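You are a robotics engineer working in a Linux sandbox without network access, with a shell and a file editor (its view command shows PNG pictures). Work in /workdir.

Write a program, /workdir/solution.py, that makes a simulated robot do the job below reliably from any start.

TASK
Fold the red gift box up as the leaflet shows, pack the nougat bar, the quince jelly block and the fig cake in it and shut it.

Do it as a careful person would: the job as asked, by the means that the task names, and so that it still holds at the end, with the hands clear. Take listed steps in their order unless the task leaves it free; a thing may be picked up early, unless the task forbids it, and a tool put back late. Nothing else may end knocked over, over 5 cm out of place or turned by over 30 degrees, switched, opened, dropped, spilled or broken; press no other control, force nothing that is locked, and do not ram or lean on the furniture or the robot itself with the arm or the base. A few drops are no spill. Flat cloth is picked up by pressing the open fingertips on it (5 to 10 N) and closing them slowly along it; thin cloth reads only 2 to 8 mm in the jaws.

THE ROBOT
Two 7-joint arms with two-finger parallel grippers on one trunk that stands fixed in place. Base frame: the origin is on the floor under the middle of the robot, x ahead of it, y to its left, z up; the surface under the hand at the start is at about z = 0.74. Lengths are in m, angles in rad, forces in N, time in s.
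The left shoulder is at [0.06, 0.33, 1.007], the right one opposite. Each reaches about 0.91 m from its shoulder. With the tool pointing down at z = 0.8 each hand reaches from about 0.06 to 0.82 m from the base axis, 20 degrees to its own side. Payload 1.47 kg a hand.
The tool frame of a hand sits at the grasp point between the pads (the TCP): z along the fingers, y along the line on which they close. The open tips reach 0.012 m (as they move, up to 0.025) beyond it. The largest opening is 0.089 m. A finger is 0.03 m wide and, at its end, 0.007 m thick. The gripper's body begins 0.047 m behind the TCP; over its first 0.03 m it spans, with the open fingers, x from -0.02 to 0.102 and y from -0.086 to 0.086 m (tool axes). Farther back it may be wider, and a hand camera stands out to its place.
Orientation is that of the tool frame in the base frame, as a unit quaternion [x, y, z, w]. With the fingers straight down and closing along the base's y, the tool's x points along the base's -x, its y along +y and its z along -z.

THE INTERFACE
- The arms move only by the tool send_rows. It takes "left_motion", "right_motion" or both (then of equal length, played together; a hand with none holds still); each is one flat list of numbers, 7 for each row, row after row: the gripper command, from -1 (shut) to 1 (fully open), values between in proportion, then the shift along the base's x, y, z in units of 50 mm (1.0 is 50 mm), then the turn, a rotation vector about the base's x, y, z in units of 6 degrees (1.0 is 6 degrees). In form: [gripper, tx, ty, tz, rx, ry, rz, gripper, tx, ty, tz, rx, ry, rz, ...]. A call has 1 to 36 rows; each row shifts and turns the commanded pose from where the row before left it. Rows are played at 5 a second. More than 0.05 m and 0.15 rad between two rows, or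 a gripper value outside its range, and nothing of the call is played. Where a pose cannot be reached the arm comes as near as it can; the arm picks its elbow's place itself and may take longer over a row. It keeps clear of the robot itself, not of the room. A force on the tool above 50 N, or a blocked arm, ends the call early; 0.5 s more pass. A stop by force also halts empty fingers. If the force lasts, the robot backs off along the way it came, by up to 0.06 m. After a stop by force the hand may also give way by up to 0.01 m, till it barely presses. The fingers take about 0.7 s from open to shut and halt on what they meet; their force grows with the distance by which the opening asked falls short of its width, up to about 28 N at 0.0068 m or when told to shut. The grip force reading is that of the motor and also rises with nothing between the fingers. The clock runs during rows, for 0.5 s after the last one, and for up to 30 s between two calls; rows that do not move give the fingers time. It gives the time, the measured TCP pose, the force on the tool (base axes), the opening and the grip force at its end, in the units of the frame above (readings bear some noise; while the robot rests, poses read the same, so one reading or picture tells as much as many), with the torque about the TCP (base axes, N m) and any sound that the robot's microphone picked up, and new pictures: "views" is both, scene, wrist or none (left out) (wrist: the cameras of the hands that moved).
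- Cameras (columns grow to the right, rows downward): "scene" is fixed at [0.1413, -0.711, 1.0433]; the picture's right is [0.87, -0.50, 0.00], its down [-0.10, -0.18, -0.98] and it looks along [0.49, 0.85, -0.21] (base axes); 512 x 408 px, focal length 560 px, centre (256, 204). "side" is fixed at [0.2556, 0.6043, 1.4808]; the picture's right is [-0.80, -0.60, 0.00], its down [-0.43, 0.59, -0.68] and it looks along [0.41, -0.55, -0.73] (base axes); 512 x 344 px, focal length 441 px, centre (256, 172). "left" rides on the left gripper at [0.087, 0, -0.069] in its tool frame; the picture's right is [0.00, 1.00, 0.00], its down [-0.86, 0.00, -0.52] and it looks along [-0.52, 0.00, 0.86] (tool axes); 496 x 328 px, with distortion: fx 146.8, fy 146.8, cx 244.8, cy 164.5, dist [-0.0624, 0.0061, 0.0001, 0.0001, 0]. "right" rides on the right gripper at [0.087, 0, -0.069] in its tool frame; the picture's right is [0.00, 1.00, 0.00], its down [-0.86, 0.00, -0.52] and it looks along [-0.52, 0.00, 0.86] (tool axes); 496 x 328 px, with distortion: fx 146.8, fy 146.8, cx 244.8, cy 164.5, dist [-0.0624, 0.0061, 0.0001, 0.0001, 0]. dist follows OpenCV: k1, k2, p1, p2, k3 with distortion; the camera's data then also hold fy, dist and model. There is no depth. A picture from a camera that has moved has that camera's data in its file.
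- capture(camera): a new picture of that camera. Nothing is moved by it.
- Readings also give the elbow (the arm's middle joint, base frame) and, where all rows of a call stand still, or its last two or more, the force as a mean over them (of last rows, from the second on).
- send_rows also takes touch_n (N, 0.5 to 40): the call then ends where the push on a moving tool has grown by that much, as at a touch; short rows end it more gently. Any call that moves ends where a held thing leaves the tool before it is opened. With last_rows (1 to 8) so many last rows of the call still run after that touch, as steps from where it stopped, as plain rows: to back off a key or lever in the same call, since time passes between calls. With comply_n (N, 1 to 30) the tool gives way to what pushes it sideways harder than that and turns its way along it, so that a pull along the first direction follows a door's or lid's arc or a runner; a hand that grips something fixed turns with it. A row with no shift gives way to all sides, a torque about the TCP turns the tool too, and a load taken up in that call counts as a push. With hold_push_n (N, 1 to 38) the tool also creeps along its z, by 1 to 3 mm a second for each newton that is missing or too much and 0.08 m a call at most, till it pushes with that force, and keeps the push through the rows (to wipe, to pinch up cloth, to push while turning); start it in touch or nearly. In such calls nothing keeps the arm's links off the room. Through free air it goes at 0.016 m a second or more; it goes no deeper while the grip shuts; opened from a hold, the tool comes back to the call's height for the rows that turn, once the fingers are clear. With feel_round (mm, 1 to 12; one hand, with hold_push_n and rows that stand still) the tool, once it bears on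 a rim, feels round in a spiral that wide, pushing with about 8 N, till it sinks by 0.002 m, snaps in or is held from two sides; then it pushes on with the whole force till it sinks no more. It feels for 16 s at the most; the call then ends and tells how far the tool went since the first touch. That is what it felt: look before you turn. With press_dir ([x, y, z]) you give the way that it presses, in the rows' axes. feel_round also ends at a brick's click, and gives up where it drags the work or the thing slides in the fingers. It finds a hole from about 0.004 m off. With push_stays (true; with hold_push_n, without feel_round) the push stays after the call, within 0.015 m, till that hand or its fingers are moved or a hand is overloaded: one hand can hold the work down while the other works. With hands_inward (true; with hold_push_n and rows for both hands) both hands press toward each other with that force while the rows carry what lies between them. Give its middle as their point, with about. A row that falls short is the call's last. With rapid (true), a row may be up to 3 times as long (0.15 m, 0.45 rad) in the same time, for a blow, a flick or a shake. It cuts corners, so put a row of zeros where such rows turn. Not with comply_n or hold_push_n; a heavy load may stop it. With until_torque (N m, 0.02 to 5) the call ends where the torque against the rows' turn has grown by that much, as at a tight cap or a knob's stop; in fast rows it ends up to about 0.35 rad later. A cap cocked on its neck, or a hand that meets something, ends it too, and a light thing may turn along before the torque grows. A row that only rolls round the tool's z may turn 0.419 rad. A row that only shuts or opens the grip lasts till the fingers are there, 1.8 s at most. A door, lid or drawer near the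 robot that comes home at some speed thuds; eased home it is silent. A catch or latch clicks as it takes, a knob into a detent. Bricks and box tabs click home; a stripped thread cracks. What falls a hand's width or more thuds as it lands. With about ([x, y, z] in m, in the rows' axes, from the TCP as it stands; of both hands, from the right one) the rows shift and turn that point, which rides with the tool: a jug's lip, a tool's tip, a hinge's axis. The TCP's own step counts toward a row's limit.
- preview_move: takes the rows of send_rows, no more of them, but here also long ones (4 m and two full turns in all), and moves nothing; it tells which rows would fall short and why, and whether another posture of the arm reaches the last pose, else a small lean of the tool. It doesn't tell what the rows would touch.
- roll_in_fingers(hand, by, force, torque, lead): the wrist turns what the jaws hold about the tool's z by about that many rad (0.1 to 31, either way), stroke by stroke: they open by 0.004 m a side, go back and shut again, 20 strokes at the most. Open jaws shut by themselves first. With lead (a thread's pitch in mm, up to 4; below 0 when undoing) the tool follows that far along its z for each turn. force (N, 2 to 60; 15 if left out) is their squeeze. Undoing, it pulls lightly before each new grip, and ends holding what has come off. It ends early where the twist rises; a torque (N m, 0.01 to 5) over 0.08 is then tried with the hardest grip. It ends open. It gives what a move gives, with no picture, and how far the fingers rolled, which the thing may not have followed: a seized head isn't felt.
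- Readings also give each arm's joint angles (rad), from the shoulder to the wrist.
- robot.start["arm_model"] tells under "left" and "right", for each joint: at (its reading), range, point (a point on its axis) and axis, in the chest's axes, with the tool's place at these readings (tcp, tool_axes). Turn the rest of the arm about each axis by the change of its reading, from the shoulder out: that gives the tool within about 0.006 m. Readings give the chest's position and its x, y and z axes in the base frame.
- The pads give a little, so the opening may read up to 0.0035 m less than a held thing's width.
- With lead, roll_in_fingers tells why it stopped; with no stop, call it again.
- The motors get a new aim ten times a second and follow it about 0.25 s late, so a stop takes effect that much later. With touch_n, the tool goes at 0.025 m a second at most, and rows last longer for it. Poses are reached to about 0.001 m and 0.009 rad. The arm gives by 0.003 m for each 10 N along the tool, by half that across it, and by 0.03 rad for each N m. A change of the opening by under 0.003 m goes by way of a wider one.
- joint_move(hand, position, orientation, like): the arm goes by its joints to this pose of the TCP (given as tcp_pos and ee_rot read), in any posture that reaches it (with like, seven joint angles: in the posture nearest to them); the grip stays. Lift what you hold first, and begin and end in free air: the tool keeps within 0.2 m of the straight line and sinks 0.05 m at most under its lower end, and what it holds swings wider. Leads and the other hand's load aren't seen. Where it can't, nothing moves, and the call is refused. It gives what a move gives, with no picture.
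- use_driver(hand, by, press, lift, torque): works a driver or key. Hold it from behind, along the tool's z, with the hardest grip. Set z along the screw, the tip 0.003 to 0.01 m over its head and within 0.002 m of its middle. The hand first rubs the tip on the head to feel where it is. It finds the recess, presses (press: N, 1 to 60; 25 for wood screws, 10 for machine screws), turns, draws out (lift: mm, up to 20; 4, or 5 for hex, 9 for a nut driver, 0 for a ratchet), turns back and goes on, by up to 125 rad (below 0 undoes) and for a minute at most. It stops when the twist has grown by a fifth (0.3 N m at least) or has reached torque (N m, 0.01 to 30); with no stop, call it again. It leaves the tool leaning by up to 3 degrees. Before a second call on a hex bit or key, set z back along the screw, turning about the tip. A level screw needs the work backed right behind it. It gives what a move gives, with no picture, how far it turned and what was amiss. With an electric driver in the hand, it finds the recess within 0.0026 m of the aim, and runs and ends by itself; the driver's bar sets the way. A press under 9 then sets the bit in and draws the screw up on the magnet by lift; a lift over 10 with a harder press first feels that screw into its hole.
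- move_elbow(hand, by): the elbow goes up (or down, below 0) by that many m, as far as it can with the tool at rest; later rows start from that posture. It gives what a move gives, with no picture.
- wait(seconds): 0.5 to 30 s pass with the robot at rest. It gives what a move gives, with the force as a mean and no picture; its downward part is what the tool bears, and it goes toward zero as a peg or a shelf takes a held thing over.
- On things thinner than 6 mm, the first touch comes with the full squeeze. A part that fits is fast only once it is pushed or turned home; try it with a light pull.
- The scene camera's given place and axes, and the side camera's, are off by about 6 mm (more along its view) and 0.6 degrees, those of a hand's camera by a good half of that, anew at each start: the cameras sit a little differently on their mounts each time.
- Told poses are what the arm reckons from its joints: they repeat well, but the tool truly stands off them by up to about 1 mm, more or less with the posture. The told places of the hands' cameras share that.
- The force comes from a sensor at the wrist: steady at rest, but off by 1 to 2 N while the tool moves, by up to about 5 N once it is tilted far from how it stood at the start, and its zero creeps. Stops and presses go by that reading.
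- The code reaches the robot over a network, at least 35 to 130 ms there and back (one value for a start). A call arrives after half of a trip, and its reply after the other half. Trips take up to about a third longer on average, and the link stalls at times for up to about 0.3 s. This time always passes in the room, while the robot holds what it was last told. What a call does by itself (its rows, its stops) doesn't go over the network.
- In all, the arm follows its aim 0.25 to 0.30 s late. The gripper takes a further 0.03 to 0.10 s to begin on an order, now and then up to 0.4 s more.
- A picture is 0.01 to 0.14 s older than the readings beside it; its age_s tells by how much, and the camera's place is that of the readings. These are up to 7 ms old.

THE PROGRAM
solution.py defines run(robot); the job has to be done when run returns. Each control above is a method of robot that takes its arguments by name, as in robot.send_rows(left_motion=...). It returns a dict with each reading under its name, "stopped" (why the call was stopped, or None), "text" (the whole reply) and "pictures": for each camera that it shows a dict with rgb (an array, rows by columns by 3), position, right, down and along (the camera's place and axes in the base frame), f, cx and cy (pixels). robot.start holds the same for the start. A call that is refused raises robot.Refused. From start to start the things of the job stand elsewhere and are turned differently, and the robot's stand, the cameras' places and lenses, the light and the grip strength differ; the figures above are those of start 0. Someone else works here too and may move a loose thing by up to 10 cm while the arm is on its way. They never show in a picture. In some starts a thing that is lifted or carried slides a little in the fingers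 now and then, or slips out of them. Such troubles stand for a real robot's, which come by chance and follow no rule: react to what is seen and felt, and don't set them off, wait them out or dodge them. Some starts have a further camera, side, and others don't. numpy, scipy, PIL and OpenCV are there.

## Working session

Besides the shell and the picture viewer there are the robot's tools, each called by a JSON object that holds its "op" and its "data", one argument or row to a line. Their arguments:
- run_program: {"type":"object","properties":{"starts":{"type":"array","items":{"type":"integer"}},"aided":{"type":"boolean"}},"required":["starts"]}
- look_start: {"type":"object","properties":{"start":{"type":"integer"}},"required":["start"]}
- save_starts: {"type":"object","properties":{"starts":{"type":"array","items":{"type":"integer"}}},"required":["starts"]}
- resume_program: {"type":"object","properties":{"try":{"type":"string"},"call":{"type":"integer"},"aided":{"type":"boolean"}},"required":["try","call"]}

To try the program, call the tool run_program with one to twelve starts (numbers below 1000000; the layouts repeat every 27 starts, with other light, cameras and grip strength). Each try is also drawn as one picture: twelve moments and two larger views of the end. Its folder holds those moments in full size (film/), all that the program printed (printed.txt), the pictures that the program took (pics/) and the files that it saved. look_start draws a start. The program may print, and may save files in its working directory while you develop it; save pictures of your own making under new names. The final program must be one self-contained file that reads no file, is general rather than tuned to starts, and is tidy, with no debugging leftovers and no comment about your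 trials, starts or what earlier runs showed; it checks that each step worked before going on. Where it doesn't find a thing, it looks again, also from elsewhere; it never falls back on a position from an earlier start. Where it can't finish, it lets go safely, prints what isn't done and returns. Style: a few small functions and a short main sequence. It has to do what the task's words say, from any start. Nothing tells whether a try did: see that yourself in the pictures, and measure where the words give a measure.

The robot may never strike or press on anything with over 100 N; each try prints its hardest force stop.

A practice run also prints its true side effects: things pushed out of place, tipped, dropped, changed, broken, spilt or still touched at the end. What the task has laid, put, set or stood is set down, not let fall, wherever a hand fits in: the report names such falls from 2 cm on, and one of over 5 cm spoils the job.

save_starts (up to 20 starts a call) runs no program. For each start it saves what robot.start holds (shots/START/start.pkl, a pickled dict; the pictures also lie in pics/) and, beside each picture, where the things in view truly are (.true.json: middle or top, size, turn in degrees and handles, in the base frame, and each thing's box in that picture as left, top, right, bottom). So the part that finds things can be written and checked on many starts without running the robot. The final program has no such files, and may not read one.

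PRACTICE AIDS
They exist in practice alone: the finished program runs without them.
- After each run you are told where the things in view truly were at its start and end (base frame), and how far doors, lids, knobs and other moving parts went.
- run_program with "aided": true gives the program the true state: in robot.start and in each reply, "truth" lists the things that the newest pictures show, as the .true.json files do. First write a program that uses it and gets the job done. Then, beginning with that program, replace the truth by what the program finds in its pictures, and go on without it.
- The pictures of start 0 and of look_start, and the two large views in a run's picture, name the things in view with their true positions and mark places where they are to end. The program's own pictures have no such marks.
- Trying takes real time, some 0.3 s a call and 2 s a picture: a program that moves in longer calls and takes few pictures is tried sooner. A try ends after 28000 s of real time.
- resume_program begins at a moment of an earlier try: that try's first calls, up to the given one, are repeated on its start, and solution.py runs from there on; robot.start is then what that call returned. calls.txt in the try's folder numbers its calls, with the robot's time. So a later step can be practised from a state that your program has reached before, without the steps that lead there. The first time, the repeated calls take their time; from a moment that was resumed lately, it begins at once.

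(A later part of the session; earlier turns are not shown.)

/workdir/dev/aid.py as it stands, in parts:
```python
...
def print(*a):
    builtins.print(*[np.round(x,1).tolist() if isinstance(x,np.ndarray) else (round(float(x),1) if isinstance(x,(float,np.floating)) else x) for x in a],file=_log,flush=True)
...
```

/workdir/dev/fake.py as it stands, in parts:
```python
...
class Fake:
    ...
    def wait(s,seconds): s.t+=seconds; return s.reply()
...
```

```bash
cd /workdir; cat src/main.py; cat dev/h.py; cat dev/v.py; cat dev/ed.py; cat solution.py
```

```text
from carry import *

SIDE_VIEW = (190, -10, 170), 55, 90


def make_room(rig, box, table):
    """Moves the sweets out of the way and slides the blank to where both hands can work on it."""
    def park(name):
        for _ in range(4):
            place, lane = table.seek(rig, name), table.lane(box.place, goal)
            hand = rig.nearest(place - box.place)
            spot = table.room(name, lane, hand.side)
            if not (lane & table.top.paint([rectangle(place, SWEETS[name])])).any() or np.linalg.norm((spot - place)[:2]) < 8:
                break
            shift(hand, box, table, name, spot)

    def slid():
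        for name in SWEETS:
            park(name)
        slide(rig, box, table, goal)
        return box.away(goal) < 12

    box.state[2] = wrap(box.state[2] + 90) - 90
    goal = table.work_place
    LOG('front', table.front, goal)
    insist('sliding the box into reach', slid, 7)


def pin(hand, box, spot, lean):
    """Holds the card down, and has the other hand look whether it is held at the right spot."""
    hand.rise(130)
    held = hold(hand, box, spot, (lean, 0))
    box.look(hand.other, (120, 60, 180), 0)
    return held and np.linalg.norm(hand.where(box.of(hand))[:2] - spot) < 20


def lift(hand, box, crease, plane, rim, look):
    """Pries a flat flap up, so that a finger can get behind it."""
    def lifted():
        pry(plane(), *rim)
        hand.rise(110)
        box.expect(crease, 15, 8)
        box.look(hand, *look)
        return box[crease] > 9

    insist(f'lifting the {crease}', lifted, 4)


def fold_long_walls(rig, box, table):
    hand = rig.nearest(table.work_place)
    holder = hand.other

    def base_held():
        if box.away(table.work_place) > 20:
            holder.rise(170)
            make_room(rig, box, table)
        box.ready(hand)
        box.ready(holder, 0)
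        return pin(holder, box, (10, 30), 38) and box.away(table.work_place) <= 20

    def front_stands():
        fold_front(Edge(hand, box, FRONT, 35))
        box.expect('front wall', 82)
        box.ready(hand)
        insist('holding the box down', lambda: pin(holder, box, (122, 0), 47))
        return box['front wall'] > 70

    def back_stands():
        fold_back(Edge(hand, box, BACK, 10), box['tuck'])
        box.expect('back wall', 86)
        box.expect('lid', 8, 4, False)
        box.look(hand, (180, 20, 250))
        return box['back wall'] > 72

    insist('holding the box down', base_held)
    lift(hand, box, 'tuck', lambda: Edge(hand, box, BACK, 20), (255, 56, 52), ((110, 130, 160), 0))
    lift(hand, box, 'front wall', lambda: Edge(hand, box, FRONT, 32), (108.7, 62, 50, 11), ((110, -20, 160), 0))
    insist('folding the front wall up', front_stands)
    insist('folding the back wall up', back_stands)
    holder.rise(150)


def clamp_by(hand, box, table):
    def clamped():
        box.look(hand, (170, -50, 200))
        return clamp(hand, box, table.work_place - [15, 0, 0])

    box.ready(hand.other)
    box.ready(hand)
    insist('holding the box by its front wall', clamped)
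    box.expect('front wall', 87, 2, False)
    box.look(hand.other)


def fold_ears(hand, box):
    def folded():
        fold_ear(hand, box, face)
        box.expect(ear, 93)
        box.look(hand, (170, 0, 120), 60, 90)
        return box[ear] > 70

    box.ready(hand, 90)
    for face, ear in (-1, f'{hand.name} front ear'), (1, f'{hand.name} back ear'):
        insist(f'folding the {ear} in', folded)


def fold_side(hand, box):
    box.ready(hand)
    lift(hand, box, f'{hand.name} inner wall', lambda: Blade(hand, box, OUT, -15), (215, 66, 52), ())
    raise_wall(Blade(hand, box, OUT, -15))
    box.ready(hand, 0)
    insist(f'locking the {hand.name} side wall', lambda: roll_wall(hand, box), 2)
    for crease in 'outer wall', 'wall top', 'inner wall':
        box.expect(f'{hand.name} {crease}', 90, 1, False)


def fold_sides(rig, box, table):
    """All four ears go in before a side is locked, as a locked side leaves the long walls no play."""
    hand = rig.nearest(table.work_place)
    clamp_by(hand.other, box, table)
    fold_ears(hand, box)
    unclamp(hand.other)
    clamp_by(hand, box, table)
    fold_ears(hand.other, box)
    fold_side(hand.other, box)
    unclamp(hand)
    clamp_by(hand.other, box, table)
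    fold_side(hand, box)
    unclamp(hand.other)
    box.ready(hand.other)
    box.ready(hand)
    box.look(hand)


def pack_sweets(rig, box, table):
    for name in SWEETS:
        insist(f'packing the {name}', lambda: pack(rig, box, table, name), 7)


def steady_by(hand, box):
    def steadied():
        hand.rise(150)
        box.ready(hand, 0)
        met = steady(hand, box)
        box.look(hand.other, *SIDE_VIEW)
        return met and np.linalg.norm(hand.where(box.of(hand))[:2] - [89, -14]) < 8

    hand.other.rise(150)
    box.ready(hand.other, 90)
    insist('holding the box down', steadied)


def fold_lid_flaps(rig, box, table):
    """The tuck flap comes first, as folded wings would be in the way of the hand that bends it."""
    hand = rig.nearest(table.work_place).other

    def tuck_folded():
        box.ready(hand, 250)
        fold_tuck(hand, box, box['back wall'], box['lid'], box['tuck'])
        box.expect('tuck', 74, 6)
        box.ready(hand, 90)
        box.look(hand, *SIDE_VIEW)
        return box['tuck'] > 55

    def wing_folded():
        fold_wing(hand, box, box['lid'])
        box.expect(f'{hand.name} wing', 90)
        box.look(hand, *SIDE_VIEW)
        return box[f'{hand.name} wing'] > 75

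    steady_by(hand.other, box)
    insist('folding the tuck flap', tuck_folded)
    insist(f'folding the {hand.name} wing', wing_folded)
    steady_by(hand, box)
    hand = hand.other
    insist(f'folding the {hand.name} wing', wing_folded)


def close(rig, box, table):
    hand = rig.nearest(table.work_place)
    box.ready(hand)
    shut(hand, box, box['back wall'], box['lid'], box['tuck'])
    hand.other.rise(170)
    box.expect('lid', 90)
    box.expect('tuck', 88, 1, False)
    box.look(hand)


STAGES = make_room, fold_long_walls, fold_sides, pack_sweets, fold_lid_flaps, close


def run(robot):
    rig = Rig(robot)
    try:
        views = survey(rig)
        box = Box(rig, views)
        table = Table(views, box.place)
        for stage in STAGES:
            stage(rig, box, table)
    except Unfinished as step:
        print(f'Not done: {step} and all that follows it.')
# development harness: logs estimates against the truth, can overrule them, checkpoints stages
import sys; sys.path.insert(0,'/workdir/src')
import builtins, pickle, os, glob, traceback, copy, time
import core, see, top, steps, carry, main
from main import *
_log=open('log.txt','w')
def log(*a):
    builtins.print(f'[{P.n}]',*[np.round(x,1).tolist() if isinstance(x,np.ndarray) else (round(float(x),1) if isinstance(x,(float,np.floating)) else x) for x in a],file=_log,flush=True)
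for m in (core,see,top,steps,carry,main): m.LOG=log
SH={c:''.join(w[0] for w in c.split()) if len(c.split())>2 else c.split()[0] if c[:4] not in('left','righ') else c[0]+'wing' for c in CREASES}
T={}; FRESH=set(); SAVED=[]; OPT={'cheat':0,'sweet':0,'save':1}
def note(r):
    for t in r.get('truth') or []:
        n=t['name'].replace('red gift box ','').replace('tuck flap','tuck').replace('lid wing','wing'); T[n]=t; FRESH.add(n)
LIM=np.array([[-3.054,3.054],[-2.025,2.059],[-3.054,3.054],[-.052,3.159],[-3.054,3.054],[-1.658,3.107],[-3.054,3.054]]); NEAR={}
class Proxy:
    n=0
    def __getattr__(s,name):
        def call(**kw):
            try: r=getattr(s.robot,name)(**kw)
            except s.Refused as e: s.n+=1; log('REFUSED',name,str(e)[:200]); raise
            s.n+=1; note(r); st=r.get('stopped')
            if st and 'as much as was asked' not in st: log('STOP',st[:110],np.array(r['left_wrist_force']),np.array(r['right_wrist_force']))
            for h in ('left','right'):
                if h+'_joint angles' in r and (kw.get('hand')==h or h+'_motion' in kw):
                    q=np.array(r[h+'_joint angles']); near=min((q-LIM[:,0]).min(),(LIM[:,1]-q).min())<.06
                    if (name=='joint_move' and OPT.get('joints')) or near and not NEAR.get(h): log('J' if name=='joint_move' else 'LIMIT',h[0],q)
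                    NEAR[h]=near
            if r.get('heard'): log('HEARD',r['heard'])
            for l in r['text'].split('\n'):
                if 'reach' in l or 'short' in l: log('NOTE',l[:170])
            return r
        return call
P=Proxy()
def true_place(n): t=T[n]; return np.r_[np.array(t['centre'][:2])*1000,t['yaw']]
def true_state(est):
    s=est.copy(); s[:3]=true_place('red gift box'); s[2]=est[2]+wrap(s[2]-est[2])
    for k,c in enumerate(CREASES):
        if c in FRESH and 'now' in T[c]: s[3+k]=T[c]['now']
    return s
def slim(v):
    v=copy.copy(v); v.rgb=v.rgb.astype('u1'); v.lens={k:x for k,x in v.lens.items() if k!='rgb'}; del v.chroma,v.red; return v
def save(kind,*a):
    if OPT['save']:
        with open('views.pkl','ab') as f: pickle.dump((kind,P.n,*a),f)
_measure=Box.measure; shown={}
def measure(box,*hands,**kw):
    FRESH.clear(); prior=box.state.copy(); t0=time.process_time(); r=_measure(box,*hands,**kw)
    if not T:
        log('look',box.place,round(box.share,2),' '.join(f'{SH[c]}={box[c]:.0f}' for c in CREASES if abs(box[c]-prior[3+CREASES.index(c)])>2)); save('box',[slim(v) for v in box.views],prior,box.doubt.copy(),None); return r
    s=true_state(box.state); o=[]
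    for k,c in enumerate(CREASES):
        if abs(s[3+k]-shown.get(c,0))>2.5 or abs(s[3+k]-box[c])>5: o.append(f'{SH[c]}={s[3+k]:.0f}'+(f'({box[c]:.0f})' if abs(s[3+k]-box[c])>2 else '')); shown[c]=s[3+k]
    log(''.join(h.name[0] for h in hands),np.round(s[:3]).astype(int).tolist(),'err',box.place-s[:3],f'{box.share:.2f}',*o,f"tilt {T['red gift box']['tilt']}" if T['red gift box']['tilt']>1 else '')
    save('box',[slim(v) for v in box.views],prior,box.doubt.copy(),s)
    if OPT['cheat']: box.state=s; return np.linalg.norm((s-prior)[:3]*[1,1,2])
    return r
Box.measure=measure
_spot=Table.spot
def spot(table,name,views,*a,**kw):
    prior=table.sweets[name].copy(); p=_spot(table,name,views,*a,**kw); t=true_place(name) if name in T else None
    save('sweet',[slim(v) for v in views],name,prior,t)
    log('spot',name[:3],p if t is None else t,'' if t is None else None if p is None else np.r_[(p-t)[:2],wrap(p[2]-t[2],180)])
    if OPT['sweet']: p=table.sweets[name]=t
    return p
Table.spot=spot
def peek(hand,tag):
    if not T or not OPT.get('peek',1): return
    FRESH.clear(); P.capture(camera='scene'); t=T['red gift box']; fr=Frame(*true_place('red gift box'),hand.side)
    log('peek',tag,*[f"{SH[c]}={T[c]['now']:.0f}" for c in ('front wall','back wall','lid','tuck','left wing','right wing') if c in FRESH],hand.read('wrist_force'),hand.read('grasp_force'),np.round(true_place('red gift box')),t['tilt'])
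for m in (core,see,top,steps,carry,main): m.PEEK=peek
def traced(mod,name,show=None):
    f=getattr(mod,name)
    def g(*a,**k):
        n=P.n; r=f(*a,**k); log(name,f'from {n}','' if r is None else r,*(show(*a,**k) if show else [])); return r
    if isinstance(mod,type): setattr(mod,name,g)
    else:
        for m in (steps,carry,main):
            if getattr(m,name,None) is f: setattr(m,name,g)
def begin(robot,**opt):
    OPT.update(opt); P.robot=robot; P.start=robot.start; P.Refused=robot.Refused; note(robot.start); return Rig(P)
def checkpoint(rig,box,table):
    b=copy.copy(box); b.views=None
    pickle.dump((b,table,[(h.pose,h.gap,h.mount,h.wood,h.loaded) for h in rig.hands]),open(f'ck{P.n}.pkl','wb'))
def restore(rig,run,n):
    box,table,hs=pickle.load(open(glob.glob(f'/workdir/runs/{run}*/ck{n}.pkl')[0],'rb')); P.n=n
    for h,k in zip(rig.hands,hs): h.pose,h.gap,h.mount,h.wood,h.loaded=k
    return box,table
def play(robot,first=0,last=99,resume=None,**opt):
    rig=begin(robot,**opt)
    try:
        if resume: box,table=restore(rig,*resume)
        else:
            views=survey(rig); box=Box(rig,views); table=Table(views,box.place)
            save('survey',[slim(v) for v in views],{n:true_place(n) for n in [*SWEETS,'red gift box'] if n in T})
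            if T:
                log('survey',true_place('red gift box'),box.place-true_place('red gift box'),*[None if p is None else np.round(np.r_[(p-true_place(n))[:2],wrap(p[2]-true_place(n)[2],180)]) for n,p in table.sweets.items()])
                if OPT['sweet']: table.sweets={n:true_place(n) for n in SWEETS}
        for stage in main.STAGES[first:last]:
            checkpoint(rig,box,table); log('==',stage.__name__,rig.reply['t']); stage(rig,box,table)
        checkpoint(rig,box,table); log('== end',rig.reply['t'])
    except Exception as e: log(traceback.format_exc()[-700:])
def state_at(run,n):
    with open(glob.glob(f'/workdir/runs/{run}*/views.pkl')[0],'rb') as f:
        while True:
            r=pickle.load(f)
            if r[0]=='box' and r[1]==n: return r
def tab(hand,tag,box=None):
    if not T: return
    FRESH.clear(); P.capture(camera=hand.other.name); n=hand.name; g=lambda c:T[c]['now'] if c in T else 0
    if f'{n} inner wall' not in FRESH or f'{n} outer wall' not in FRESH or f'{n} wall top' not in FRESH: k=set(FRESH); P.capture(camera='scene'); FRESH.update(k)
    a=[g(f'{n} {c}') for c in ('outer wall','wall top','inner wall')]; c=np.cumsum(a); L=np.array([63.05,6.8,62.9])
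    fr=Frame(*true_place('red gift box'),hand.side); gap=hand.read('finger_gap')*1000
    log(tag,a,'tab',np.r_[83.25+L@cd(c),1.5+L@sd(c)],'F/B',g('front wall'),g('back wall'),'ears',g(f'{n} front ear'),g(f'{n} back ear'),'pad',hand.where(fr,(PAD,gap/2,tip_reach(gap))),'g',gap,hand.read('grasp_force'),'F',hand.read('wrist_force')@fr.axes,'box',np.round(np.array(T['red gift box']['centre'])*1000),T['red gift box']['yaw'],T['red gift box']['tilt'])
for m in (core,see,top,steps,carry,main): m.TAB=tab
import sys,glob,time,pickle; sys.path.insert(0,'/workdir/src')
from main import *
def fat(v):
    v.rgb=v.rgb.astype('f4'); v.chroma=v.rgb@np.float32([1,-2,1]); v.red=cv2.blur(v.chroma,(2,2))/(cv2.blur(v.rgb.sum(2),(2,2))+30); return v
def records(pat,kind):
    for d in sorted(glob.glob(f'/workdir/runs/{pat}*/views.pkl')):
        with open(d,'rb') as f:
            while True:
                try: r=pickle.load(f)
                except EOFError: break
                if r[0]==kind: yield (d.split('/')[-2],r[1],[fat(v) for v in r[2]],*r[3:])
def draw(v,state,sc=1.5):
    im=cv2.resize(v.rgb[...,::-1].astype('u1'),None,fx=sc,fy=sc,interpolation=cv2.INTER_CUBIC)
    m=cv2.resize(v.clear,None,fx=sc,fy=sc,interpolation=0); im[m==0]=im[m==0]//2+np.uint8([100,0,0])
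    if state is None: return im
    pl=placed(state)
    for p in v.faces(pl): cv2.circle(im,tuple(np.round((p+.5)*sc-.5).astype(int).tolist()),0,(255,255,0),-1)
    for p in v.edges(pl,3)[2]: cv2.circle(im,tuple(np.round((p+.5)*sc-.5).astype(int).tolist()),1,(0,255,0),-1)
    return im
def tile(ims,c,name='a'):
    ims=list(ims); ims+=[ims[0]*0]*(-len(ims)%c); cv2.imwrite(f'/workdir/view/{name}.png',np.vstack([np.hstack(ims[i:i+c]) for i in range(0,len(ims),c)]))
def sub(f,*pairs):
    s=open(f).read()
    for a,b in pairs:
        assert s.count(a)==1,(f,a,s.count(a)); s=s.replace(a,b)
    open(f,'w').write(s)
def cut(f,a,b,new):
    s=open(f).read(); i=s.index(a); j=s.index(b,i) if b else len(s); open(f,'w').write(s[:i]+new+s[j:])
import sys; sys.path.insert(0,'/workdir/dev')
from h import *
import h
def run(robot):
    rig=begin(robot)
    views=survey(rig); box=Box(rig,views); table=Table(views,box.place)
    log(os.getcwd())
    try: os.makedirs('/tmp/var',exist_ok=True)
    except Exception as e: log(e)
    V=0
    for V in range(9):
        try: os.close(os.open(f'/tmp/var/{V}',os.O_CREAT|os.O_EXCL)); break
        except FileExistsError: pass
    log('variant',V)
    hand=rig.nearest(box.place); holder=hand.other
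    box.ready(hand); box.ready(holder,0); pin(holder,box,(10,30),38)
    lift(hand, box, 'tuck', lambda: Edge(hand, box, BACK, 20), (255, 56, 52), ((110, 130, 160), 0))
    box.ready(hand); pin(holder,box,(122,0),47)
    edge=Edge(hand,box,BACK,10); tuck=box['tuck']
    tip = np.array([152.5 + 56 * cd(tuck) + 1.5 * sd(tuck), 1.5 + 56 * sd(tuck) - 1.5 * cd(tuck)])
    radius, first = np.hypot(*tip), np.degrees(np.arctan2(tip[1], tip[0]))
    def pose(a):
        if V==0:
            r = radius - np.interp(a, [first, first + 15, first + 40], [0, 4, 11]); under = np.interp(a, [first, 50, 90], [tip[1] - 3, 7, 17])
        else:
            c=[0,3,1.5,4.5][V%4]
            r = radius - np.interp(a, [first, first+1, 25, 55, 75, 90], [c-2, c, c-.5, c-2, 5, 11]); under = np.interp(a, [60, 90], [tip[1] - 3, 17])
        return edge.pose(HALF_Y + r * cd(a), r * sd(a) - under)
    hand.fly(edge.pose(262, 90), edge.pose(262, 3))
    for A in [first,first+1],[8,12],[16,20],[25,30],[35,40,45],[50,55,60],[65,70,75],[80,85,90],range(95,135,5):
        hand.go(*map(pose,A),step=15); FRESH.clear(); P.capture(camera='scene'); P.capture(camera=hand.name)
        log(A[-1],*[f"{SH[c]}={T[c]['now']:.0f}" for c in ('back wall','lid','tuck') if c in FRESH],hand.read('wrist_force'),np.round(true_place('red gift box')),(hand.measured()-hand.pose)[:3])
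```

```bash
cd /workdir; nproc; free -g | head -2; cat > solution.py <<'E'
import time
def run(robot):
    print('begin', time.time() % 10000)
    for _ in range(3):
        robot.wait(seconds=4)
    print('end', time.time() % 10000)
E
cat dev/fake.py; ls runs | tail -12
```

```text
2
               total        used        free      shared  buff/cache   available
Mem:               3           0           3           0           0           3
# kinematic stand-in: catches Python errors, far reaches and near misses
import os,sys
from v import *
if os.environ.get('SRC'):
    for m in ('core','see','top','steps','carry','main'): del sys.modules[m]
    sys.path.insert(0,os.environ['SRC']); from main import *
from kin import Arm
import core,see,top,steps,carry,main,json,traceback,types
def truth(s):
    T={}
    for f in glob.glob(f'/workdir/shots/{s}/pics/*.true.json'):
        d=json.load(open(f))
        for t in (d if isinstance(d,list) else d['things']): T[t['name']]=t
    return {n:np.r_[np.array(t['centre'][:2])*1000,t['yaw']] for n,t in T.items() if n in SWEETS or n=='red gift box'}
class Fake:
    class Refused(Exception): pass
    def __init__(s,n):
        s.start=pickle.load(open(f'/workdir/shots/{n}/start.pkl','rb')); s.r=dict(s.start); s.t=0; s.far={}; s.calls=0; s.arm={h:Arm(s.start,h) for h in ('left','right')}; s.trace=[]
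    def reply(s,**k): s.calls+=1; s.r={**s.r,'stopped':None,'text':'','heard':None,**k}; return s.r
    def wait(s,seconds): s.t+=seconds; return s.reply()
    def capture(s,camera): return {'pictures':s.start['pictures']}
    def joint_move(s,hand,position,orientation,like):
        a=s.arm[hand]; q0=a.q.copy(); a.nearest(np.array(position),Rot.from_quat(orientation).as_matrix(),np.array(like)); s.t+=.6+np.abs(a.q-q0).max()*1.2
        s.trace.append((hand,'JUMP',a.q.copy(),a.swing(q0,a.q))); return s.reply(**{hand+'_tcp_pos':position,hand+'_ee_rot':orientation,hand+'_joint angles':a.q.copy(),hand+'_elbow':a.elbow()})
    def move_elbow(s,hand,by):
        a=s.arm[hand]; a.lift(by); s.t+=2; s.trace.append((hand,'ELBOW',a.q.copy(),0)); return s.reply(**{hand+'_joint angles':a.q.copy(),hand+'_elbow':a.elbow()})
    def send_rows(s,**k):
        o={}; chain=[f.name for f in traceback.extract_stack() if f.filename.split('/')[-1] in('steps.py','carry.py','main.py') and f.name[0]!='<'][-2:]; who=[f.name for f in traceback.extract_stack() if f.filename.split('/')[-1] in('steps.py','carry.py','main.py')][-1:]
        for h,side in (('left',-1),('right',1)):
            if h+'_motion' not in k: continue
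            rows=np.reshape(k[h+'_motion'],(-1,7)); assert 1<=len(rows)<=36; p=np.array(s.r[h+'_tcp_pos']); R=Rot.from_quat(s.r[h+'_ee_rot'])
            for i,r in enumerate(rows):
                assert np.linalg.norm(r[1:4])<=1.0001 and np.linalg.norm(r[4:])*6<=8.59,(who,r)
                p=p+r[1:4]*.05; R=Rot.from_rotvec(r[4:]*6,degrees=True)*R
                d=np.linalg.norm(p*1000+R.apply([0,0,-270])-[60,-330*side,1007])
                if d>700: s.far[who[0] if who else '']=max(s.far.get(who[0] if who else '',0),round(d))
                e=s.arm[h].track(p,R.as_matrix()); s.trace.append((h,'/'.join(chain),s.arm[h].q.copy(),e))
                if 'touch_n' in k and who!=['take'] and i>=len(rows)*.62: break
            g=(r[0]+1)/2*OPEN
            o.update({h+'_joint angles':s.arm[h].q.copy(),h+'_elbow':s.arm[h].elbow(),h+'_tcp_pos':p,h+'_ee_rot':R.as_quat(),h+'_finger_gap':max(g,3)/1000,h+'_grasp_force':3 if g else 28,h+'_wrist_force':[0,0,k.get('hold_push_n',0)]})
        s.t+=len(rows)*.2+.6
        if 'touch_n' in k and who!=['take']: o['stopped']='touch'
        if who==['roll_wall']: o['heard']='click'
        return s.reply(**o)
for m in (core,see,top,steps,carry,main): m.PEEK=m.TAB=lambda *a:0; m.LOG=lambda *a:OUT.append(a) if a[0] in('pack','front') else 0
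def measure(box,*h): box.unchecked=[]; box.views=[]; return 0
Box.measure=measure; Table.spot=lambda t,n,v:t.sweets[n]; carry.View=lambda h:0
for n in map(int,sys.argv[1:]):
    OUT=[]; T=truth(n); f=Fake(n); rig=Rig(f); b=T['red gift box']
    for h in rig.hands: h.rig=rig
    f.capture=lambda camera:{'pictures':{camera:{'dist':[0,0],'fy':f.start['pictures'][camera]['f'],**{k:v for k,v in f.start['pictures'][camera].items() if v is not None}}}}
    V=[View(h) for h in rig.hands]; box=Box.__new__(Box); box.state=np.r_[b,np.zeros(16)]; box.doubt=np.zeros(16); box.unchecked=[]
    top.front_edge=lambda *a:402 if n in (0,2,3,11,15,17,18,26) else 353; table=Table(V,b); table.sweets={k:T[k].copy() for k in SWEETS}
    keep=see.View; see.View=lambda h:0; see.survey(rig); see.View=keep
    try:
        for st in STAGES: st(rig,box,table)
    except Exception: print(traceback.format_exc()[-500:])
    print(n,b.astype(int),round(f.t),f.calls,f.far,*[f'{a[1][0]}{a[2][0]}{a[3]:.0f}' if a[0]=='pack' else f'{a[1]:.0f}' for a in OUT])
    import itertools
    for h in ('left','right'):
        for k,g in itertools.groupby([t for t in f.trace if t[0]==h],key=lambda t:t[1]):
            g=list(g); Q=np.array([t[2] for t in g]); e=max(t[3] for t in g); lim=f.arm[h].range; near=np.minimum(Q-lim[:,0],lim[:,1]-Q).min(0)
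            bad=[f'j{i+1}:{near[i]:.2f}' for i in range(7) if near[i]<.1]
            if os.environ.get('V') or bad or e>(300 if k=='JUMP' else 1.5): print('  ',h[0],k[-28:],' '.join(f'{v:.1f}' for v in Q[-1]),f'e{e:.0f}' if e>1.5 else '',*bad)
051_start4
052_start0
053_start0
054_start2
055_start27
055_start28
055_start29
055_start31
056_start14
056_start34
056_start41
056_start7
```

{"op": "run_program", "data": {
  "starts": [0,1,2,3,4,5],
  "aided": true
}}

```text
start 0: the program ran to its end; ended at 14 s after 3 calls; force stops 0; side effects: none; picture: runs/057_start0/film.png
truly, at the start (base frame, m): red gift box middle [0.572, 0.085, 0.741], turned -66.0 degrees; nougat bar middle [0.51, -0.229, 0.748], turned 87.0 degrees; red gift box inside top [0.576, 0.087, 0.743], turned -66.0 degrees; quince jelly block middle [0.456, -0.127, 0.748], turned -152.0 degrees; fig cake middle [0.802, 0.304, 0.748], turned -94.0 degrees; long peg middle [0.619, -0.4, 0.798], turned 90.0 degrees; short peg middle [0.571, -0.4, 0.778], turned 90.0 degrees; long peg middle [0.619, -0.436, 0.798], turned 90.0 degrees; short peg middle [0.571, -0.436, 0.778], turned 90.0 degrees; red gift box left front ear middle [0.461, 0.145, 0.741], turned to -0.0 degrees (shut 90.0, open 0.0); red gift box left wall top middle [0.51, 0.222, 0.741], turned to -0.0 degrees (shut 90.0, open 0.0); red gift box left outer wall middle [0.525, 0.19, 0.741], turned to -0.0 degrees (shut 90.0, open 0.0); red gift box left inner wall middle [0.496, 0.253, 0.741], turned to -0.0 degrees (shut 90.0, open 0.0); long peg middle [0.619, -0.472, 0.798], turned 90.0 degrees; red gift box right inner wall middle [0.648, -0.082, 0.741], turned to -0.0 degrees (shut 90.0, open 0.0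); short peg middle [0.571, -0.472, 0.778], turned 90.0 degrees
truly, at the end (base frame, m): red gift box middle [0.572, 0.085, 0.741], turned -66.0 degrees; nougat bar middle [0.51, -0.229, 0.748], turned 87.0 degrees; red gift box inside top [0.576, 0.087, 0.743], turned -66.0 degrees; quince jelly block middle [0.456, -0.127, 0.748], turned -152.0 degrees; fig cake middle [0.802, 0.304, 0.748], turned -94.0 degrees; long peg middle [0.619, -0.4, 0.798], turned 90.0 degrees; short peg middle [0.571, -0.4, 0.778], turned 90.0 degrees; long peg middle [0.619, -0.436, 0.798], turned 90.0 degrees; short peg middle [0.571, -0.436, 0.778], turned 90.0 degrees; red gift box left front ear middle [0.461, 0.145, 0.741], turned to -0.0 degrees (shut 90.0, open 0.0); red gift box left wall top middle [0.51, 0.222, 0.741], turned to -0.0 degrees (shut 90.0, open 0.0); red gift box left outer wall middle [0.525, 0.19, 0.741], turned to -0.0 degrees (shut 90.0, open 0.0); red gift box left inner wall middle [0.496, 0.253, 0.741], turned to -0.0 degrees (shut 90.0, open 0.0); long peg middle [0.619, -0.472, 0.798], turned 90.0 degrees; red gift box right inner wall middle [0.648, -0.082, 0.741], turned to -0.0 degrees (shut 90.0, open 0.0); short peg middle [0.571, -0.472, 0.778], turned 90.0 degrees
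truly, parts that move: red gift box left front ear turns from 90 (shut) to 0 (open) degrees: -0 at the start, -0 to -0 on the way, -0 at the end; red gift box left wall top turns from 90 (shut) to 0 (open) degrees: -0 at the start, -0 to -0 on the way, -0 at the end; red gift box left outer wall turns from 90 (shut) to 0 (open) degrees: -0 at the start, -0 to -0 on the way, -0 at the end; red gift box left inner wall turns from 90 (shut) to 0 (open) degrees: -0 at the start, -0 to -0 on the way, -0 at the end; red gift box right inner wall turns from 90 (shut) to 0 (open) degrees: -0 at the start, -0 to -0 on the way, -0 at the end
begin 9781.552000045776
end 9794.208421707153

start 1: the program ran to its end; ended at 14 s after 3 calls; force stops 0; side effects: none; picture: runs/057_start1/film.png
truly, at the start (base frame, m): red gift box middle [0.476, 0.035, 0.741], turned 149.0 degrees; nougat bar middle [0.412, -0.255, 0.748], turned 139.0 degrees; red gift box inside top [0.474, 0.032, 0.743], turned 149.0 degrees; quince jelly block middle [0.594, -0.206, 0.748], turned 20.0 degrees; fig cake middle [0.76, 0.266, 0.748], turned 99.0 degrees; red gift box right front ear middle [0.43, 0.152, 0.741], turned to -0.0 degrees (shut 90.0, open 0.0); red gift box right wall top middle [0.348, 0.113, 0.741], turned to -0.0 degrees (shut 90.0, open 0.0); red gift box right outer wall middle [0.378, 0.095, 0.741], turned to -0.0 degrees (shut 90.0, open 0.0); red gift box right inner wall middle [0.319, 0.13, 0.741], turned to -0.0 degrees (shut 90.0, open 0.0); red gift box front wall middle [0.516, 0.101, 0.741], turned to -0.0 degrees (shut 90.0, open 0.0); red gift box tuck flap middle [0.358, -0.159, 0.741], turned to -0.0 degrees (shut 90.0, open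 0.0); red gift box left lid wing middle [0.477, -0.146, 0.741], turned to 0.0 degrees (shut 90.0, open 0.0); red gift box lid middle [0.396, -0.097, 0.741], turned to -0.0 degrees (shut 90.0, open 0.0); red gift box right back ear middle [0.351, 0.022, 0.741], turned to 0.0 degrees (shut 90.0, open 0.0); cross head middle [0.525, 0.395, 0.753], turned 135.0 degrees; red gift box left back ear middle [0.522, -0.082, 0.741], turned to 0.0 degrees (shut 90.0, open 0.0)
truly, at the end (base frame, m): red gift box middle [0.476, 0.035, 0.741], turned 149.0 degrees; nougat bar middle [0.412, -0.255, 0.748], turned 139.0 degrees; red gift box inside top [0.474, 0.032, 0.743], turned 149.0 degrees; quince jelly block middle [0.594, -0.206, 0.748], turned 20.0 degrees; fig cake middle [0.76, 0.266, 0.748], turned 99.0 degrees; red gift box right front ear middle [0.43, 0.152, 0.741], turned to -0.0 degrees (shut 90.0, open 0.0); red gift box right wall top middle [0.348, 0.113, 0.741], turned to -0.0 degrees (shut 90.0, open 0.0); red gift box right outer wall middle [0.378, 0.095, 0.741], turned to -0.0 degrees (shut 90.0, open 0.0); red gift box right inner wall middle [0.319, 0.13, 0.741], turned to -0.0 degrees (shut 90.0, open 0.0); red gift box front wall middle [0.516, 0.101, 0.741], turned to -0.0 degrees (shut 90.0, open 0.0); red gift box tuck flap middle [0.358, -0.159, 0.741], turned to -0.0 degrees (shut 90.0, open 0.0); red gift box left lid wing middle [0.477, -0.146, 0.741], turned to 0.0 degrees (shut 90.0, open 0.0); red gift box lid middle [0.396, -0.097, 0.741], turned to -0.0 degrees (shut 90.0, open 0.0); red gift box right back ear middle [0.351, 0.022, 0.741], turned to 0.0 degrees (shut 90.0, open 0.0); cross head middle [0.525, 0.395, 0.753], turned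 135.0 degrees; red gift box left back ear middle [0.522, -0.082, 0.741], turned to 0.0 degrees (shut 90.0, open 0.0)
truly, parts that move: red gift box right front ear turns from 90 (shut) to 0 (open) degrees: -0 at the start, -0 to -0 on the way, -0 at the end; red gift box right wall top turns from 90 (shut) to 0 (open) degrees: -0 at the start, -0 to -0 on the way, -0 at the end; red gift box right outer wall turns from 90 (shut) to 0 (open) degrees: -0 at the start, -0 to -0 on the way, -0 at the end; red gift box right inner wall turns from 90 (shut) to 0 (open) degrees: -0 at the start, -0 to -0 on the way, -0 at the end; red gift box front wall turns from 90 (shut) to 0 (open) degrees: -0 at the start, -0 to -0 on the way, -0 at the end; red gift box tuck flap turns from 90 (shut) to 0 (open) degrees: -0 at the start, -0 to -0 on the way, -0 at the end; red gift box left lid wing turns from 90 (shut) to 0 (open) degrees: 0 at the start, 0 to 0 on the way, 0 at the end; red gift box lid turns from 90 (shut) to 0 (open) degrees: -0 at the start, -0 to -0 on the way, -0 at the end
begin 9749.79235291481
end 9763.69732260704

start 2: the program ran to its end; ended at 14 s after 3 calls; force stops 0; side effects: none; picture: runs/057_start2/film.png
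truly, at the start (base frame, m): red gift box middle [0.569, -0.012, 0.741], turned -90.0 degrees; nougat bar middle [0.437, -0.216, 0.748], turned 90.0 degrees; red gift box inside top [0.573, -0.012, 0.743], turned -90.0 degrees; quince jelly block middle [0.728, -0.229, 0.748], turned 119.0 degrees; fig cake middle [0.751, 0.193, 0.748], turned -3.0 degrees; long peg middle [0.619, -0.5, 0.798], turned 90.0 degrees; short peg middle [0.571, -0.5, 0.778], turned 90.0 degrees; long peg middle [0.619, -0.536, 0.798], turned 90.0 degrees; short peg middle [0.571, -0.536, 0.778], turned 90.0 degrees; red gift box right inner wall middle [0.568, -0.196, 0.741], turned to -0.0 degrees (shut 90.0, open 0.0); long peg middle [0.619, -0.572, 0.798], turned 90.0 degrees; red gift box left front ear middle [0.493, 0.088, 0.741], turned to -0.0 degrees (shut 90.0, open 0.0); short peg middle [0.571, -0.572, 0.778], turned 90.0 degrees; red gift box right wall top middle [0.568, -0.162, 0.741], turned to -0.0 degrees (shut 90.0, open 0.0); red gift box left inner wall middle [0.569, 0.172, 0.741], turned to -0.0 degrees (shut 90.0, open 0.0); red gift box left wall top middle [0.569, 0.138, 0.741], turned to -0.0 degrees (shut 90.0, open 0.0)
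truly, at the end (base frame, m): red gift box middle [0.569, -0.012, 0.741], turned -90.0 degrees; nougat bar middle [0.437, -0.216, 0.748], turned 90.0 degrees; red gift box inside top [0.573, -0.012, 0.743], turned -90.0 degrees; quince jelly block middle [0.728, -0.229, 0.748], turned 119.0 degrees; fig cake middle [0.751, 0.193, 0.748], turned -3.0 degrees; long peg middle [0.619, -0.5, 0.798], turned 90.0 degrees; short peg middle [0.571, -0.5, 0.778], turned 90.0 degrees; long peg middle [0.619, -0.536, 0.798], turned 90.0 degrees; short peg middle [0.571, -0.536, 0.778], turned 90.0 degrees; red gift box right inner wall middle [0.568, -0.196, 0.741], turned to -0.0 degrees (shut 90.0, open 0.0); long peg middle [0.619, -0.572, 0.798], turned 90.0 degrees; red gift box left front ear middle [0.493, 0.088, 0.741], turned to -0.0 degrees (shut 90.0, open 0.0); short peg middle [0.571, -0.572, 0.778], turned 90.0 degrees; red gift box right wall top middle [0.568, -0.162, 0.741], turned to -0.0 degrees (shut 90.0, open 0.0); red gift box left inner wall middle [0.569, 0.172, 0.741], turned to -0.0 degrees (shut 90.0, open 0.0); red gift box left wall top middle [0.569, 0.138, 0.741], turned to -0.0 degrees (shut 90.0, open 0.0)
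truly, parts that move: red gift box right inner wall turns from 90 (shut) to 0 (open) degrees: -0 at the start, -0 to -0 on the way, -0 at the end; red gift box left front ear turns from 90 (shut) to 0 (open) degrees: -0 at the start, -0 to -0 on the way, -0 at the end; red gift box right wall top turns from 90 (shut) to 0 (open) degrees: -0 at the start, -0 to -0 on the way, -0 at the end; red gift box left inner wall turns from 90 (shut) to 0 (open) degrees: -0 at the start, -0 to -0 on the way, -0 at the end; red gift box left wall top turns from 90 (shut) to 0 (open) degrees: -0 at the start, -0 to -0 on the way, -0 at the end
begin 9748.461542606354
end 9761.79212641716

start 3: the program ran to its end; ended at 14 s after 3 calls; force stops 0; side effects: none; picture: runs/057_start3/film.png
truly, at the start (base frame, m): red gift box middle [0.597, -0.048, 0.741], turned -81.0 degrees; nougat bar middle [0.559, -0.391, 0.748], turned -146.0 degrees; red gift box inside top [0.6, -0.047, 0.743], turned -81.0 degrees; quince jelly block middle [0.747, -0.208, 0.748], turned -108.0 degrees; fig cake middle [0.668, 0.186, 0.748], turned 45.0 degrees; red gift box left front ear middle [0.505, 0.039, 0.741], turned to -0.0 degrees (shut 90.0, open 0.0); red gift box left inner wall middle [0.567, 0.134, 0.741], turned to -0.0 degrees (shut 90.0, open 0.0); red gift box left wall top middle [0.573, 0.1, 0.741], turned to -0.0 degrees (shut 90.0, open 0.0); red gift box left outer wall middle [0.578, 0.066, 0.741], turned to -0.0 degrees (shut 90.0, open 0.0); red gift box front wall middle [0.52, -0.06, 0.741], turned to 0.0 degrees (shut 90.0, open 0.0); cross head middle [0.575, 0.295, 0.753], turned 135.0 degrees; red gift box left back ear middle [0.656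, 0.063, 0.741], turned to 0.0 degrees (shut 90.0, open 0.0); red gift box right front ear middle [0.537, -0.159, 0.741], turned to -0.0 degrees (shut 90.0, open 0.0); red gift box right inner wall middle [0.626, -0.229, 0.741], turned to -0.0 degrees (shut 90.0, open 0.0); red gift box right wall top middle [0.62, -0.196, 0.741], turned to -0.0 degrees (shut 90.0, open 0.0); red gift box right outer wall middle [0.615, -0.161, 0.741], turned to -0.0 degrees (shut 90.0, open 0.0)
truly, at the end (base frame, m): red gift box middle [0.597, -0.048, 0.741], turned -81.0 degrees; nougat bar middle [0.559, -0.391, 0.748], turned -146.0 degrees; red gift box inside top [0.6, -0.047, 0.743], turned -81.0 degrees; quince jelly block middle [0.747, -0.208, 0.748], turned -108.0 degrees; fig cake middle [0.668, 0.186, 0.748], turned 45.0 degrees; red gift box left front ear middle [0.505, 0.039, 0.741], turned to -0.0 degrees (shut 90.0, open 0.0); red gift box left inner wall middle [0.567, 0.134, 0.741], turned to -0.0 degrees (shut 90.0, open 0.0); red gift box left wall top middle [0.573, 0.1, 0.741], turned to -0.0 degrees (shut 90.0, open 0.0); red gift box left outer wall middle [0.578, 0.066, 0.741], turned to -0.0 degrees (shut 90.0, open 0.0); red gift box front wall middle [0.52, -0.06, 0.741], turned to 0.0 degrees (shut 90.0, open 0.0); cross head middle [0.575, 0.295, 0.753], turned 135.0 degrees; red gift box left back ear middle [0.656, 0.063, 0.741], turned to 0.0 degrees (shut 90.0, open 0.0); red gift box right front ear middle [0.537, -0.159, 0.741], turned to -0.0 degrees (shut 90.0, open 0.0); red gift box right inner wall middle [0.626, -0.229, 0.741], turned to -0.0 degrees (shut 90.0, open 0.0); red gift box right wall top middle [0.62, -0.196, 0.741],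 turned to -0.0 degrees (shut 90.0, open 0.0); red gift box right outer wall middle [0.615, -0.161, 0.741], turned to -0.0 degrees (shut 90.0, open 0.0)
truly, parts that move: red gift box left front ear turns from 90 (shut) to 0 (open) degrees: -0 at the start, -0 to -0 on the way, -0 at the end; red gift box left inner wall turns from 90 (shut) to 0 (open) degrees: -0 at the start, -0 to -0 on the way, -0 at the end; red gift box left wall top turns from 90 (shut) to 0 (open) degrees: -0 at the start, -0 to -0 on the way, -0 at the end; red gift box left outer wall turns from 90 (shut) to 0 (open) degrees: -0 at the start, -0 to -0 on the way, -0 at the end; red gift box front wall turns from 90 (shut) to 0 (open) degrees: 0 at the start, 0 to 0 on the way, 0 at the end; red gift box left back ear turns from 90 (shut) to 0 (open) degrees: 0 at the start, 0 to 0 on the way, 0 at the end; red gift box right front ear turns from 90 (shut) to 0 (open) degrees: -0 at the start, -0 to -0 on the way, -0 at the end; red gift box right inner wall turns from 90 (shut) to 0 (open) degrees: -0 at the start, -0 to -0 on the way, -0 at the end
begin 9749.23208785057
end 9762.535863876343

start 4: the program ran to its end; ended at 14 s after 3 calls; force stops 0; side effects: none; picture: runs/057_start4/film.png
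truly, at the start (base frame, m): red gift box middle [0.561, -0.011, 0.741], turned 18.0 degrees; nougat bar middle [0.637, -0.19, 0.748], turned 103.0 degrees; red gift box inside top [0.559, -0.007, 0.743], turned 18.0 degrees; quince jelly block middle [0.732, -0.157, 0.748], turned 157.0 degrees; fig cake middle [0.539, 0.357, 0.748], turned -6.0 degrees; long peg middle [0.569, -0.4, 0.798], turned 90.0 degrees; short peg middle [0.521, -0.4, 0.778], turned 90.0 degrees; long peg middle [0.569, -0.436, 0.798], turned 90.0 degrees; red gift box tuck flap middle [0.489, 0.205, 0.741], turned to -0.0 degrees (shut 90.0, open 0.0); red gift box left lid wing middle [0.422, 0.105, 0.741], turned to 0.0 degrees (shut 90.0, open 0.0); short peg middle [0.521, -0.436, 0.778], turned 90.0 degrees; red gift box lid middle [0.512, 0.136, 0.741], turned to -0.0 degrees (shut 90.0, open 0.0); red gift box left front ear middle [0.49, -0.115, 0.741], turned to -0.0 degrees (shut 90.0, open 0.0); long peg middle [0.569, -0.472, 0.798], turned 90.0 degrees; short peg middle [0.521, -0.472, 0.778], turned 90.0 degrees; red gift box left back ear middle [0.442, 0.03, 0.741], turned to 0.0 degrees (shut 90.0, open 0.0)
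truly, at the end (base frame, m): red gift box middle [0.561, -0.011, 0.741], turned 18.0 degrees; nougat bar middle [0.637, -0.19, 0.748], turned 103.0 degrees; red gift box inside top [0.559, -0.007, 0.743], turned 18.0 degrees; quince jelly block middle [0.732, -0.157, 0.748], turned 157.0 degrees; fig cake middle [0.539, 0.357, 0.748], turned -6.0 degrees; long peg middle [0.569, -0.4, 0.798], turned 90.0 degrees; short peg middle [0.521, -0.4, 0.778], turned 90.0 degrees; long peg middle [0.569, -0.436, 0.798], turned 90.0 degrees; red gift box tuck flap middle [0.489, 0.205, 0.741], turned to -0.0 degrees (shut 90.0, open 0.0); red gift box left lid wing middle [0.422, 0.105, 0.741], turned to 0.0 degrees (shut 90.0, open 0.0); short peg middle [0.521, -0.436, 0.778], turned 90.0 degrees; red gift box lid middle [0.512, 0.136, 0.741], turned to -0.0 degrees (shut 90.0, open 0.0); red gift box left front ear middle [0.49, -0.115, 0.741], turned to -0.0 degrees (shut 90.0, open 0.0); long peg middle [0.569, -0.472, 0.798], turned 90.0 degrees; short peg middle [0.521, -0.472, 0.778], turned 90.0 degrees; red gift box left back ear middle [0.442, 0.03, 0.741], turned to 0.0 degrees (shut 90.0, open 0.0)
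truly, parts that move: red gift box tuck flap turns from 90 (shut) to 0 (open) degrees: -0 at the start, -0 to -0 on the way, -0 at the end; red gift box left lid wing turns from 90 (shut) to 0 (open) degrees: 0 at the start, 0 to 0 on the way, 0 at the end; red gift box lid turns from 90 (shut) to 0 (open) degrees: -0 at the start, -0 to -0 on the way, -0 at the end; red gift box left front ear turns from 90 (shut) to 0 (open) degrees: -0 at the start, -0 to -0 on the way, -0 at the end; red gift box left back ear turns from 90 (shut) to 0 (open) degrees: 0 at the start, 0 to 0 on the way, 0 at the end
begin 9782.284720420837
end 9795.203370571136

start 5: the program ran to its end; ended at 14 s after 3 calls; force stops 0; side effects: none; picture: runs/057_start5/film.png
truly, at the start (base frame, m): red gift box middle [0.457, -0.036, 0.741], turned -57.0 degrees; nougat bar middle [0.583, -0.383, 0.748], turned -39.0 degrees; red gift box inside top [0.46, -0.034, 0.743], turned -57.0 degrees; quince jelly block middle [0.671, -0.192, 0.748], turned -177.0 degrees; fig cake middle [0.724, 0.127, 0.748], turned -179.0 degrees; red gift box left back ear middle [0.466, 0.089, 0.741], turned to 0.0 degrees (shut 90.0, open 0.0); red gift box left wall top middle [0.375, 0.089, 0.741], turned to -0.0 degrees (shut 90.0, open 0.0); red gift box left inner wall middle [0.356, 0.117, 0.741], turned to -0.0 degrees (shut 90.0, open 0.0); red gift box left lid wing middle [0.533, 0.127, 0.741], turned to 0.0 degrees (shut 90.0, open 0.0); red gift box left outer wall middle [0.394, 0.06, 0.741], turned to -0.0 degrees (shut 90.0, open 0.0); cross head middle [0.525, 0.295, 0.753], turned 135.0 degrees; red gift box back wall middle [0.522, 0.006, 0.741], turned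 to -0.0 degrees (shut 90.0, open 0.0); red gift box left front ear middle [0.338, 0.006, 0.741], turned to -0.0 degrees (shut 90.0, open 0.0); red gift box lid middle [0.586, 0.048, 0.741], turned to -0.0 degrees (shut 90.0, open 0.0); red gift box right front ear middle [0.448, -0.162, 0.741], turned to -0.0 degrees (shut 90.0, open 0.0); red gift box tuck flap middle [0.647, 0.088, 0.741], turned to -0.0 degrees (shut 90.0, open 0.0)
truly, at the end (base frame, m): red gift box middle [0.457, -0.036, 0.741], turned -57.0 degrees; nougat bar middle [0.583, -0.383, 0.748], turned -39.0 degrees; red gift box inside top [0.46, -0.034, 0.743], turned -57.0 degrees; quince jelly block middle [0.671, -0.192, 0.748], turned -177.0 degrees; fig cake middle [0.724, 0.127, 0.748], turned -179.0 degrees; red gift box left back ear middle [0.466, 0.089, 0.741], turned to 0.0 degrees (shut 90.0, open 0.0); red gift box left wall top middle [0.375, 0.089, 0.741], turned to -0.0 degrees (shut 90.0, open 0.0); red gift box left inner wall middle [0.356, 0.117, 0.741], turned to -0.0 degrees (shut 90.0, open 0.0); red gift box left lid wing middle [0.533, 0.127, 0.741], turned to 0.0 degrees (shut 90.0, open 0.0); red gift box left outer wall middle [0.394, 0.06, 0.741], turned to -0.0 degrees (shut 90.0, open 0.0); cross head middle [0.525, 0.295, 0.753], turned 135.0 degrees; red gift box back wall middle [0.522, 0.006, 0.741], turned to -0.0 degrees (shut 90.0, open 0.0); red gift box left front ear middle [0.338, 0.006, 0.741], turned to -0.0 degrees (shut 90.0, open 0.0); red gift box lid middle [0.586, 0.048, 0.741], turned to -0.0 degrees (shut 90.0, open 0.0); red gift box right front ear middle [0.448, -0.162, 0.741], turned to -0.0 degrees (shut 90.0, open 0.0); red gift box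 tuck flap middle [0.647, 0.088, 0.741], turned to -0.0 degrees (shut 90.0, open 0.0)
truly, parts that move: red gift box left back ear turns from 90 (shut) to 0 (open) degrees: 0 at the start, 0 to 0 on the way, 0 at the end; red gift box left wall top turns from 90 (shut) to 0 (open) degrees: -0 at the start, -0 to -0 on the way, -0 at the end; red gift box left inner wall turns from 90 (shut) to 0 (open) degrees: -0 at the start, -0 to -0 on the way, -0 at the end; red gift box left lid wing turns from 90 (shut) to 0 (open) degrees: 0 at the start, 0 to 0 on the way, 0 at the end; red gift box left outer wall turns from 90 (shut) to 0 (open) degrees: -0 at the start, -0 to -0 on the way, -0 at the end; red gift box back wall turns from 90 (shut) to 0 (open) degrees: -0 at the start, -0 to -0 on the way, -0 at the end; red gift box left front ear turns from 90 (shut) to 0 (open) degrees: -0 at the start, -0 to -0 on the way, -0 at the end; red gift box lid turns from 90 (shut) to 0 (open) degrees: -0 at the start, -0 to -0 on the way, -0 at the end
begin 9745.283405542374
end 9758.045584201813
```

{"op": "run_program", "data": {
  "starts": [6],
  "aided": true
}}

```text
start 6: the program ran to its end; ended at 14 s after 3 calls; force stops 0; side effects: none; picture: runs/058_start6/film.png
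truly, at the start (base frame, m): red gift box middle [0.484, 0.046, 0.741], turned -106.0 degrees; nougat bar middle [0.435, -0.242, 0.748], turned 13.0 degrees; red gift box inside top [0.488, 0.045, 0.743], turned -106.0 degrees; quince jelly block middle [0.662, -0.149, 0.748], turned 122.0 degrees; fig cake middle [0.662, 0.207, 0.748], turned 167.0 degrees; red gift box left front ear middle [0.437, 0.163, 0.741], turned to -0.0 degrees (shut 90.0, open 0.0); red gift box left outer wall middle [0.515, 0.157, 0.741], turned to -0.0 degrees (shut 90.0, open 0.0); red gift box front wall middle [0.409, 0.067, 0.741], turned to 0.0 degrees (shut 90.0, open 0.0); red gift box left wall top middle [0.524, 0.19, 0.741], turned to -0.0 degrees (shut 90.0, open 0.0); red gift box left inner wall middle [0.533, 0.223, 0.741], turned to -0.0 degrees (shut 90.0, open 0.0); red gift box left back ear middle [0.584, 0.122, 0.741], turned to 0.0 degrees (shut 90.0, open 0.0); red gift box right inner wall middle [0.434, -0.131, 0.741], turned to -0.0 degrees (shut 90.0, open 0.0); red gift box back wall middle [0.559, 0.025, 0.741], turned to -0.0 degrees (shut 90.0, open 0.0); red gift box right wall top middle [0.443, -0.098, 0.741], turned to -0.0 degrees (shut 90.0, open 0.0); red gift box right front ear middle [0.383, -0.03, 0.741], turned to -0.0 degrees (shut 90.0, open 0.0); red gift box right outer wall middle [0.453, -0.065, 0.741], turned to -0.0 degrees (shut 90.0, open 0.0)
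truly, at the end (base frame, m): red gift box middle [0.484, 0.046, 0.741], turned -106.0 degrees; nougat bar middle [0.435, -0.242, 0.748], turned 13.0 degrees; red gift box inside top [0.488, 0.045, 0.743], turned -106.0 degrees; quince jelly block middle [0.662, -0.149, 0.748], turned 122.0 degrees; fig cake middle [0.662, 0.207, 0.748], turned 167.0 degrees; red gift box left front ear middle [0.437, 0.163, 0.741], turned to -0.0 degrees (shut 90.0, open 0.0); red gift box left outer wall middle [0.515, 0.157, 0.741], turned to -0.0 degrees (shut 90.0, open 0.0); red gift box front wall middle [0.409, 0.067, 0.741], turned to 0.0 degrees (shut 90.0, open 0.0); red gift box left wall top middle [0.524, 0.19, 0.741], turned to -0.0 degrees (shut 90.0, open 0.0); red gift box left inner wall middle [0.533, 0.223, 0.741], turned to -0.0 degrees (shut 90.0, open 0.0); red gift box left back ear middle [0.584, 0.122, 0.741], turned to 0.0 degrees (shut 90.0, open 0.0); red gift box right inner wall middle [0.434, -0.131, 0.741], turned to -0.0 degrees (shut 90.0, open 0.0); red gift box back wall middle [0.559, 0.025, 0.741], turned to -0.0 degrees (shut 90.0, open 0.0); red gift box right wall top middle [0.443, -0.098, 0.741], turned to -0.0 degrees (shut 90.0, open 0.0); red gift box right front ear middle [0.383, -0.03, 0.741], turned to -0.0 degrees (shut 90.0, open 0.0); red gift box right outer wall middle [0.453, -0.065, 0.741], turned to -0.0 degrees (shut 90.0, open 0.0)
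truly, parts that move: red gift box left front ear turns from 90 (shut) to 0 (open) degrees: -0 at the start, -0 to -0 on the way, -0 at the end; red gift box left outer wall turns from 90 (shut) to 0 (open) degrees: -0 at the start, -0 to -0 on the way, -0 at the end; red gift box front wall turns from 90 (shut) to 0 (open) degrees: 0 at the start, 0 to 0 on the way, 0 at the end; red gift box left wall top turns from 90 (shut) to 0 (open) degrees: -0 at the start, -0 to -0 on the way, -0 at the end; red gift box left inner wall turns from 90 (shut) to 0 (open) degrees: -0 at the start, -0 to -0 on the way, -0 at the end; red gift box left back ear turns from 90 (shut) to 0 (open) degrees: 0 at the start, 0 to 0 on the way, 0 at the end; red gift box right inner wall turns from 90 (shut) to 0 (open) degrees: -0 at the start, -0 to -0 on the way, -0 at the end; red gift box back wall turns from 90 (shut) to 0 (open) degrees: -0 at the start, -0 to -0 on the way, -0 at the end
begin 9837.400311231613
end 9852.117224693298
```

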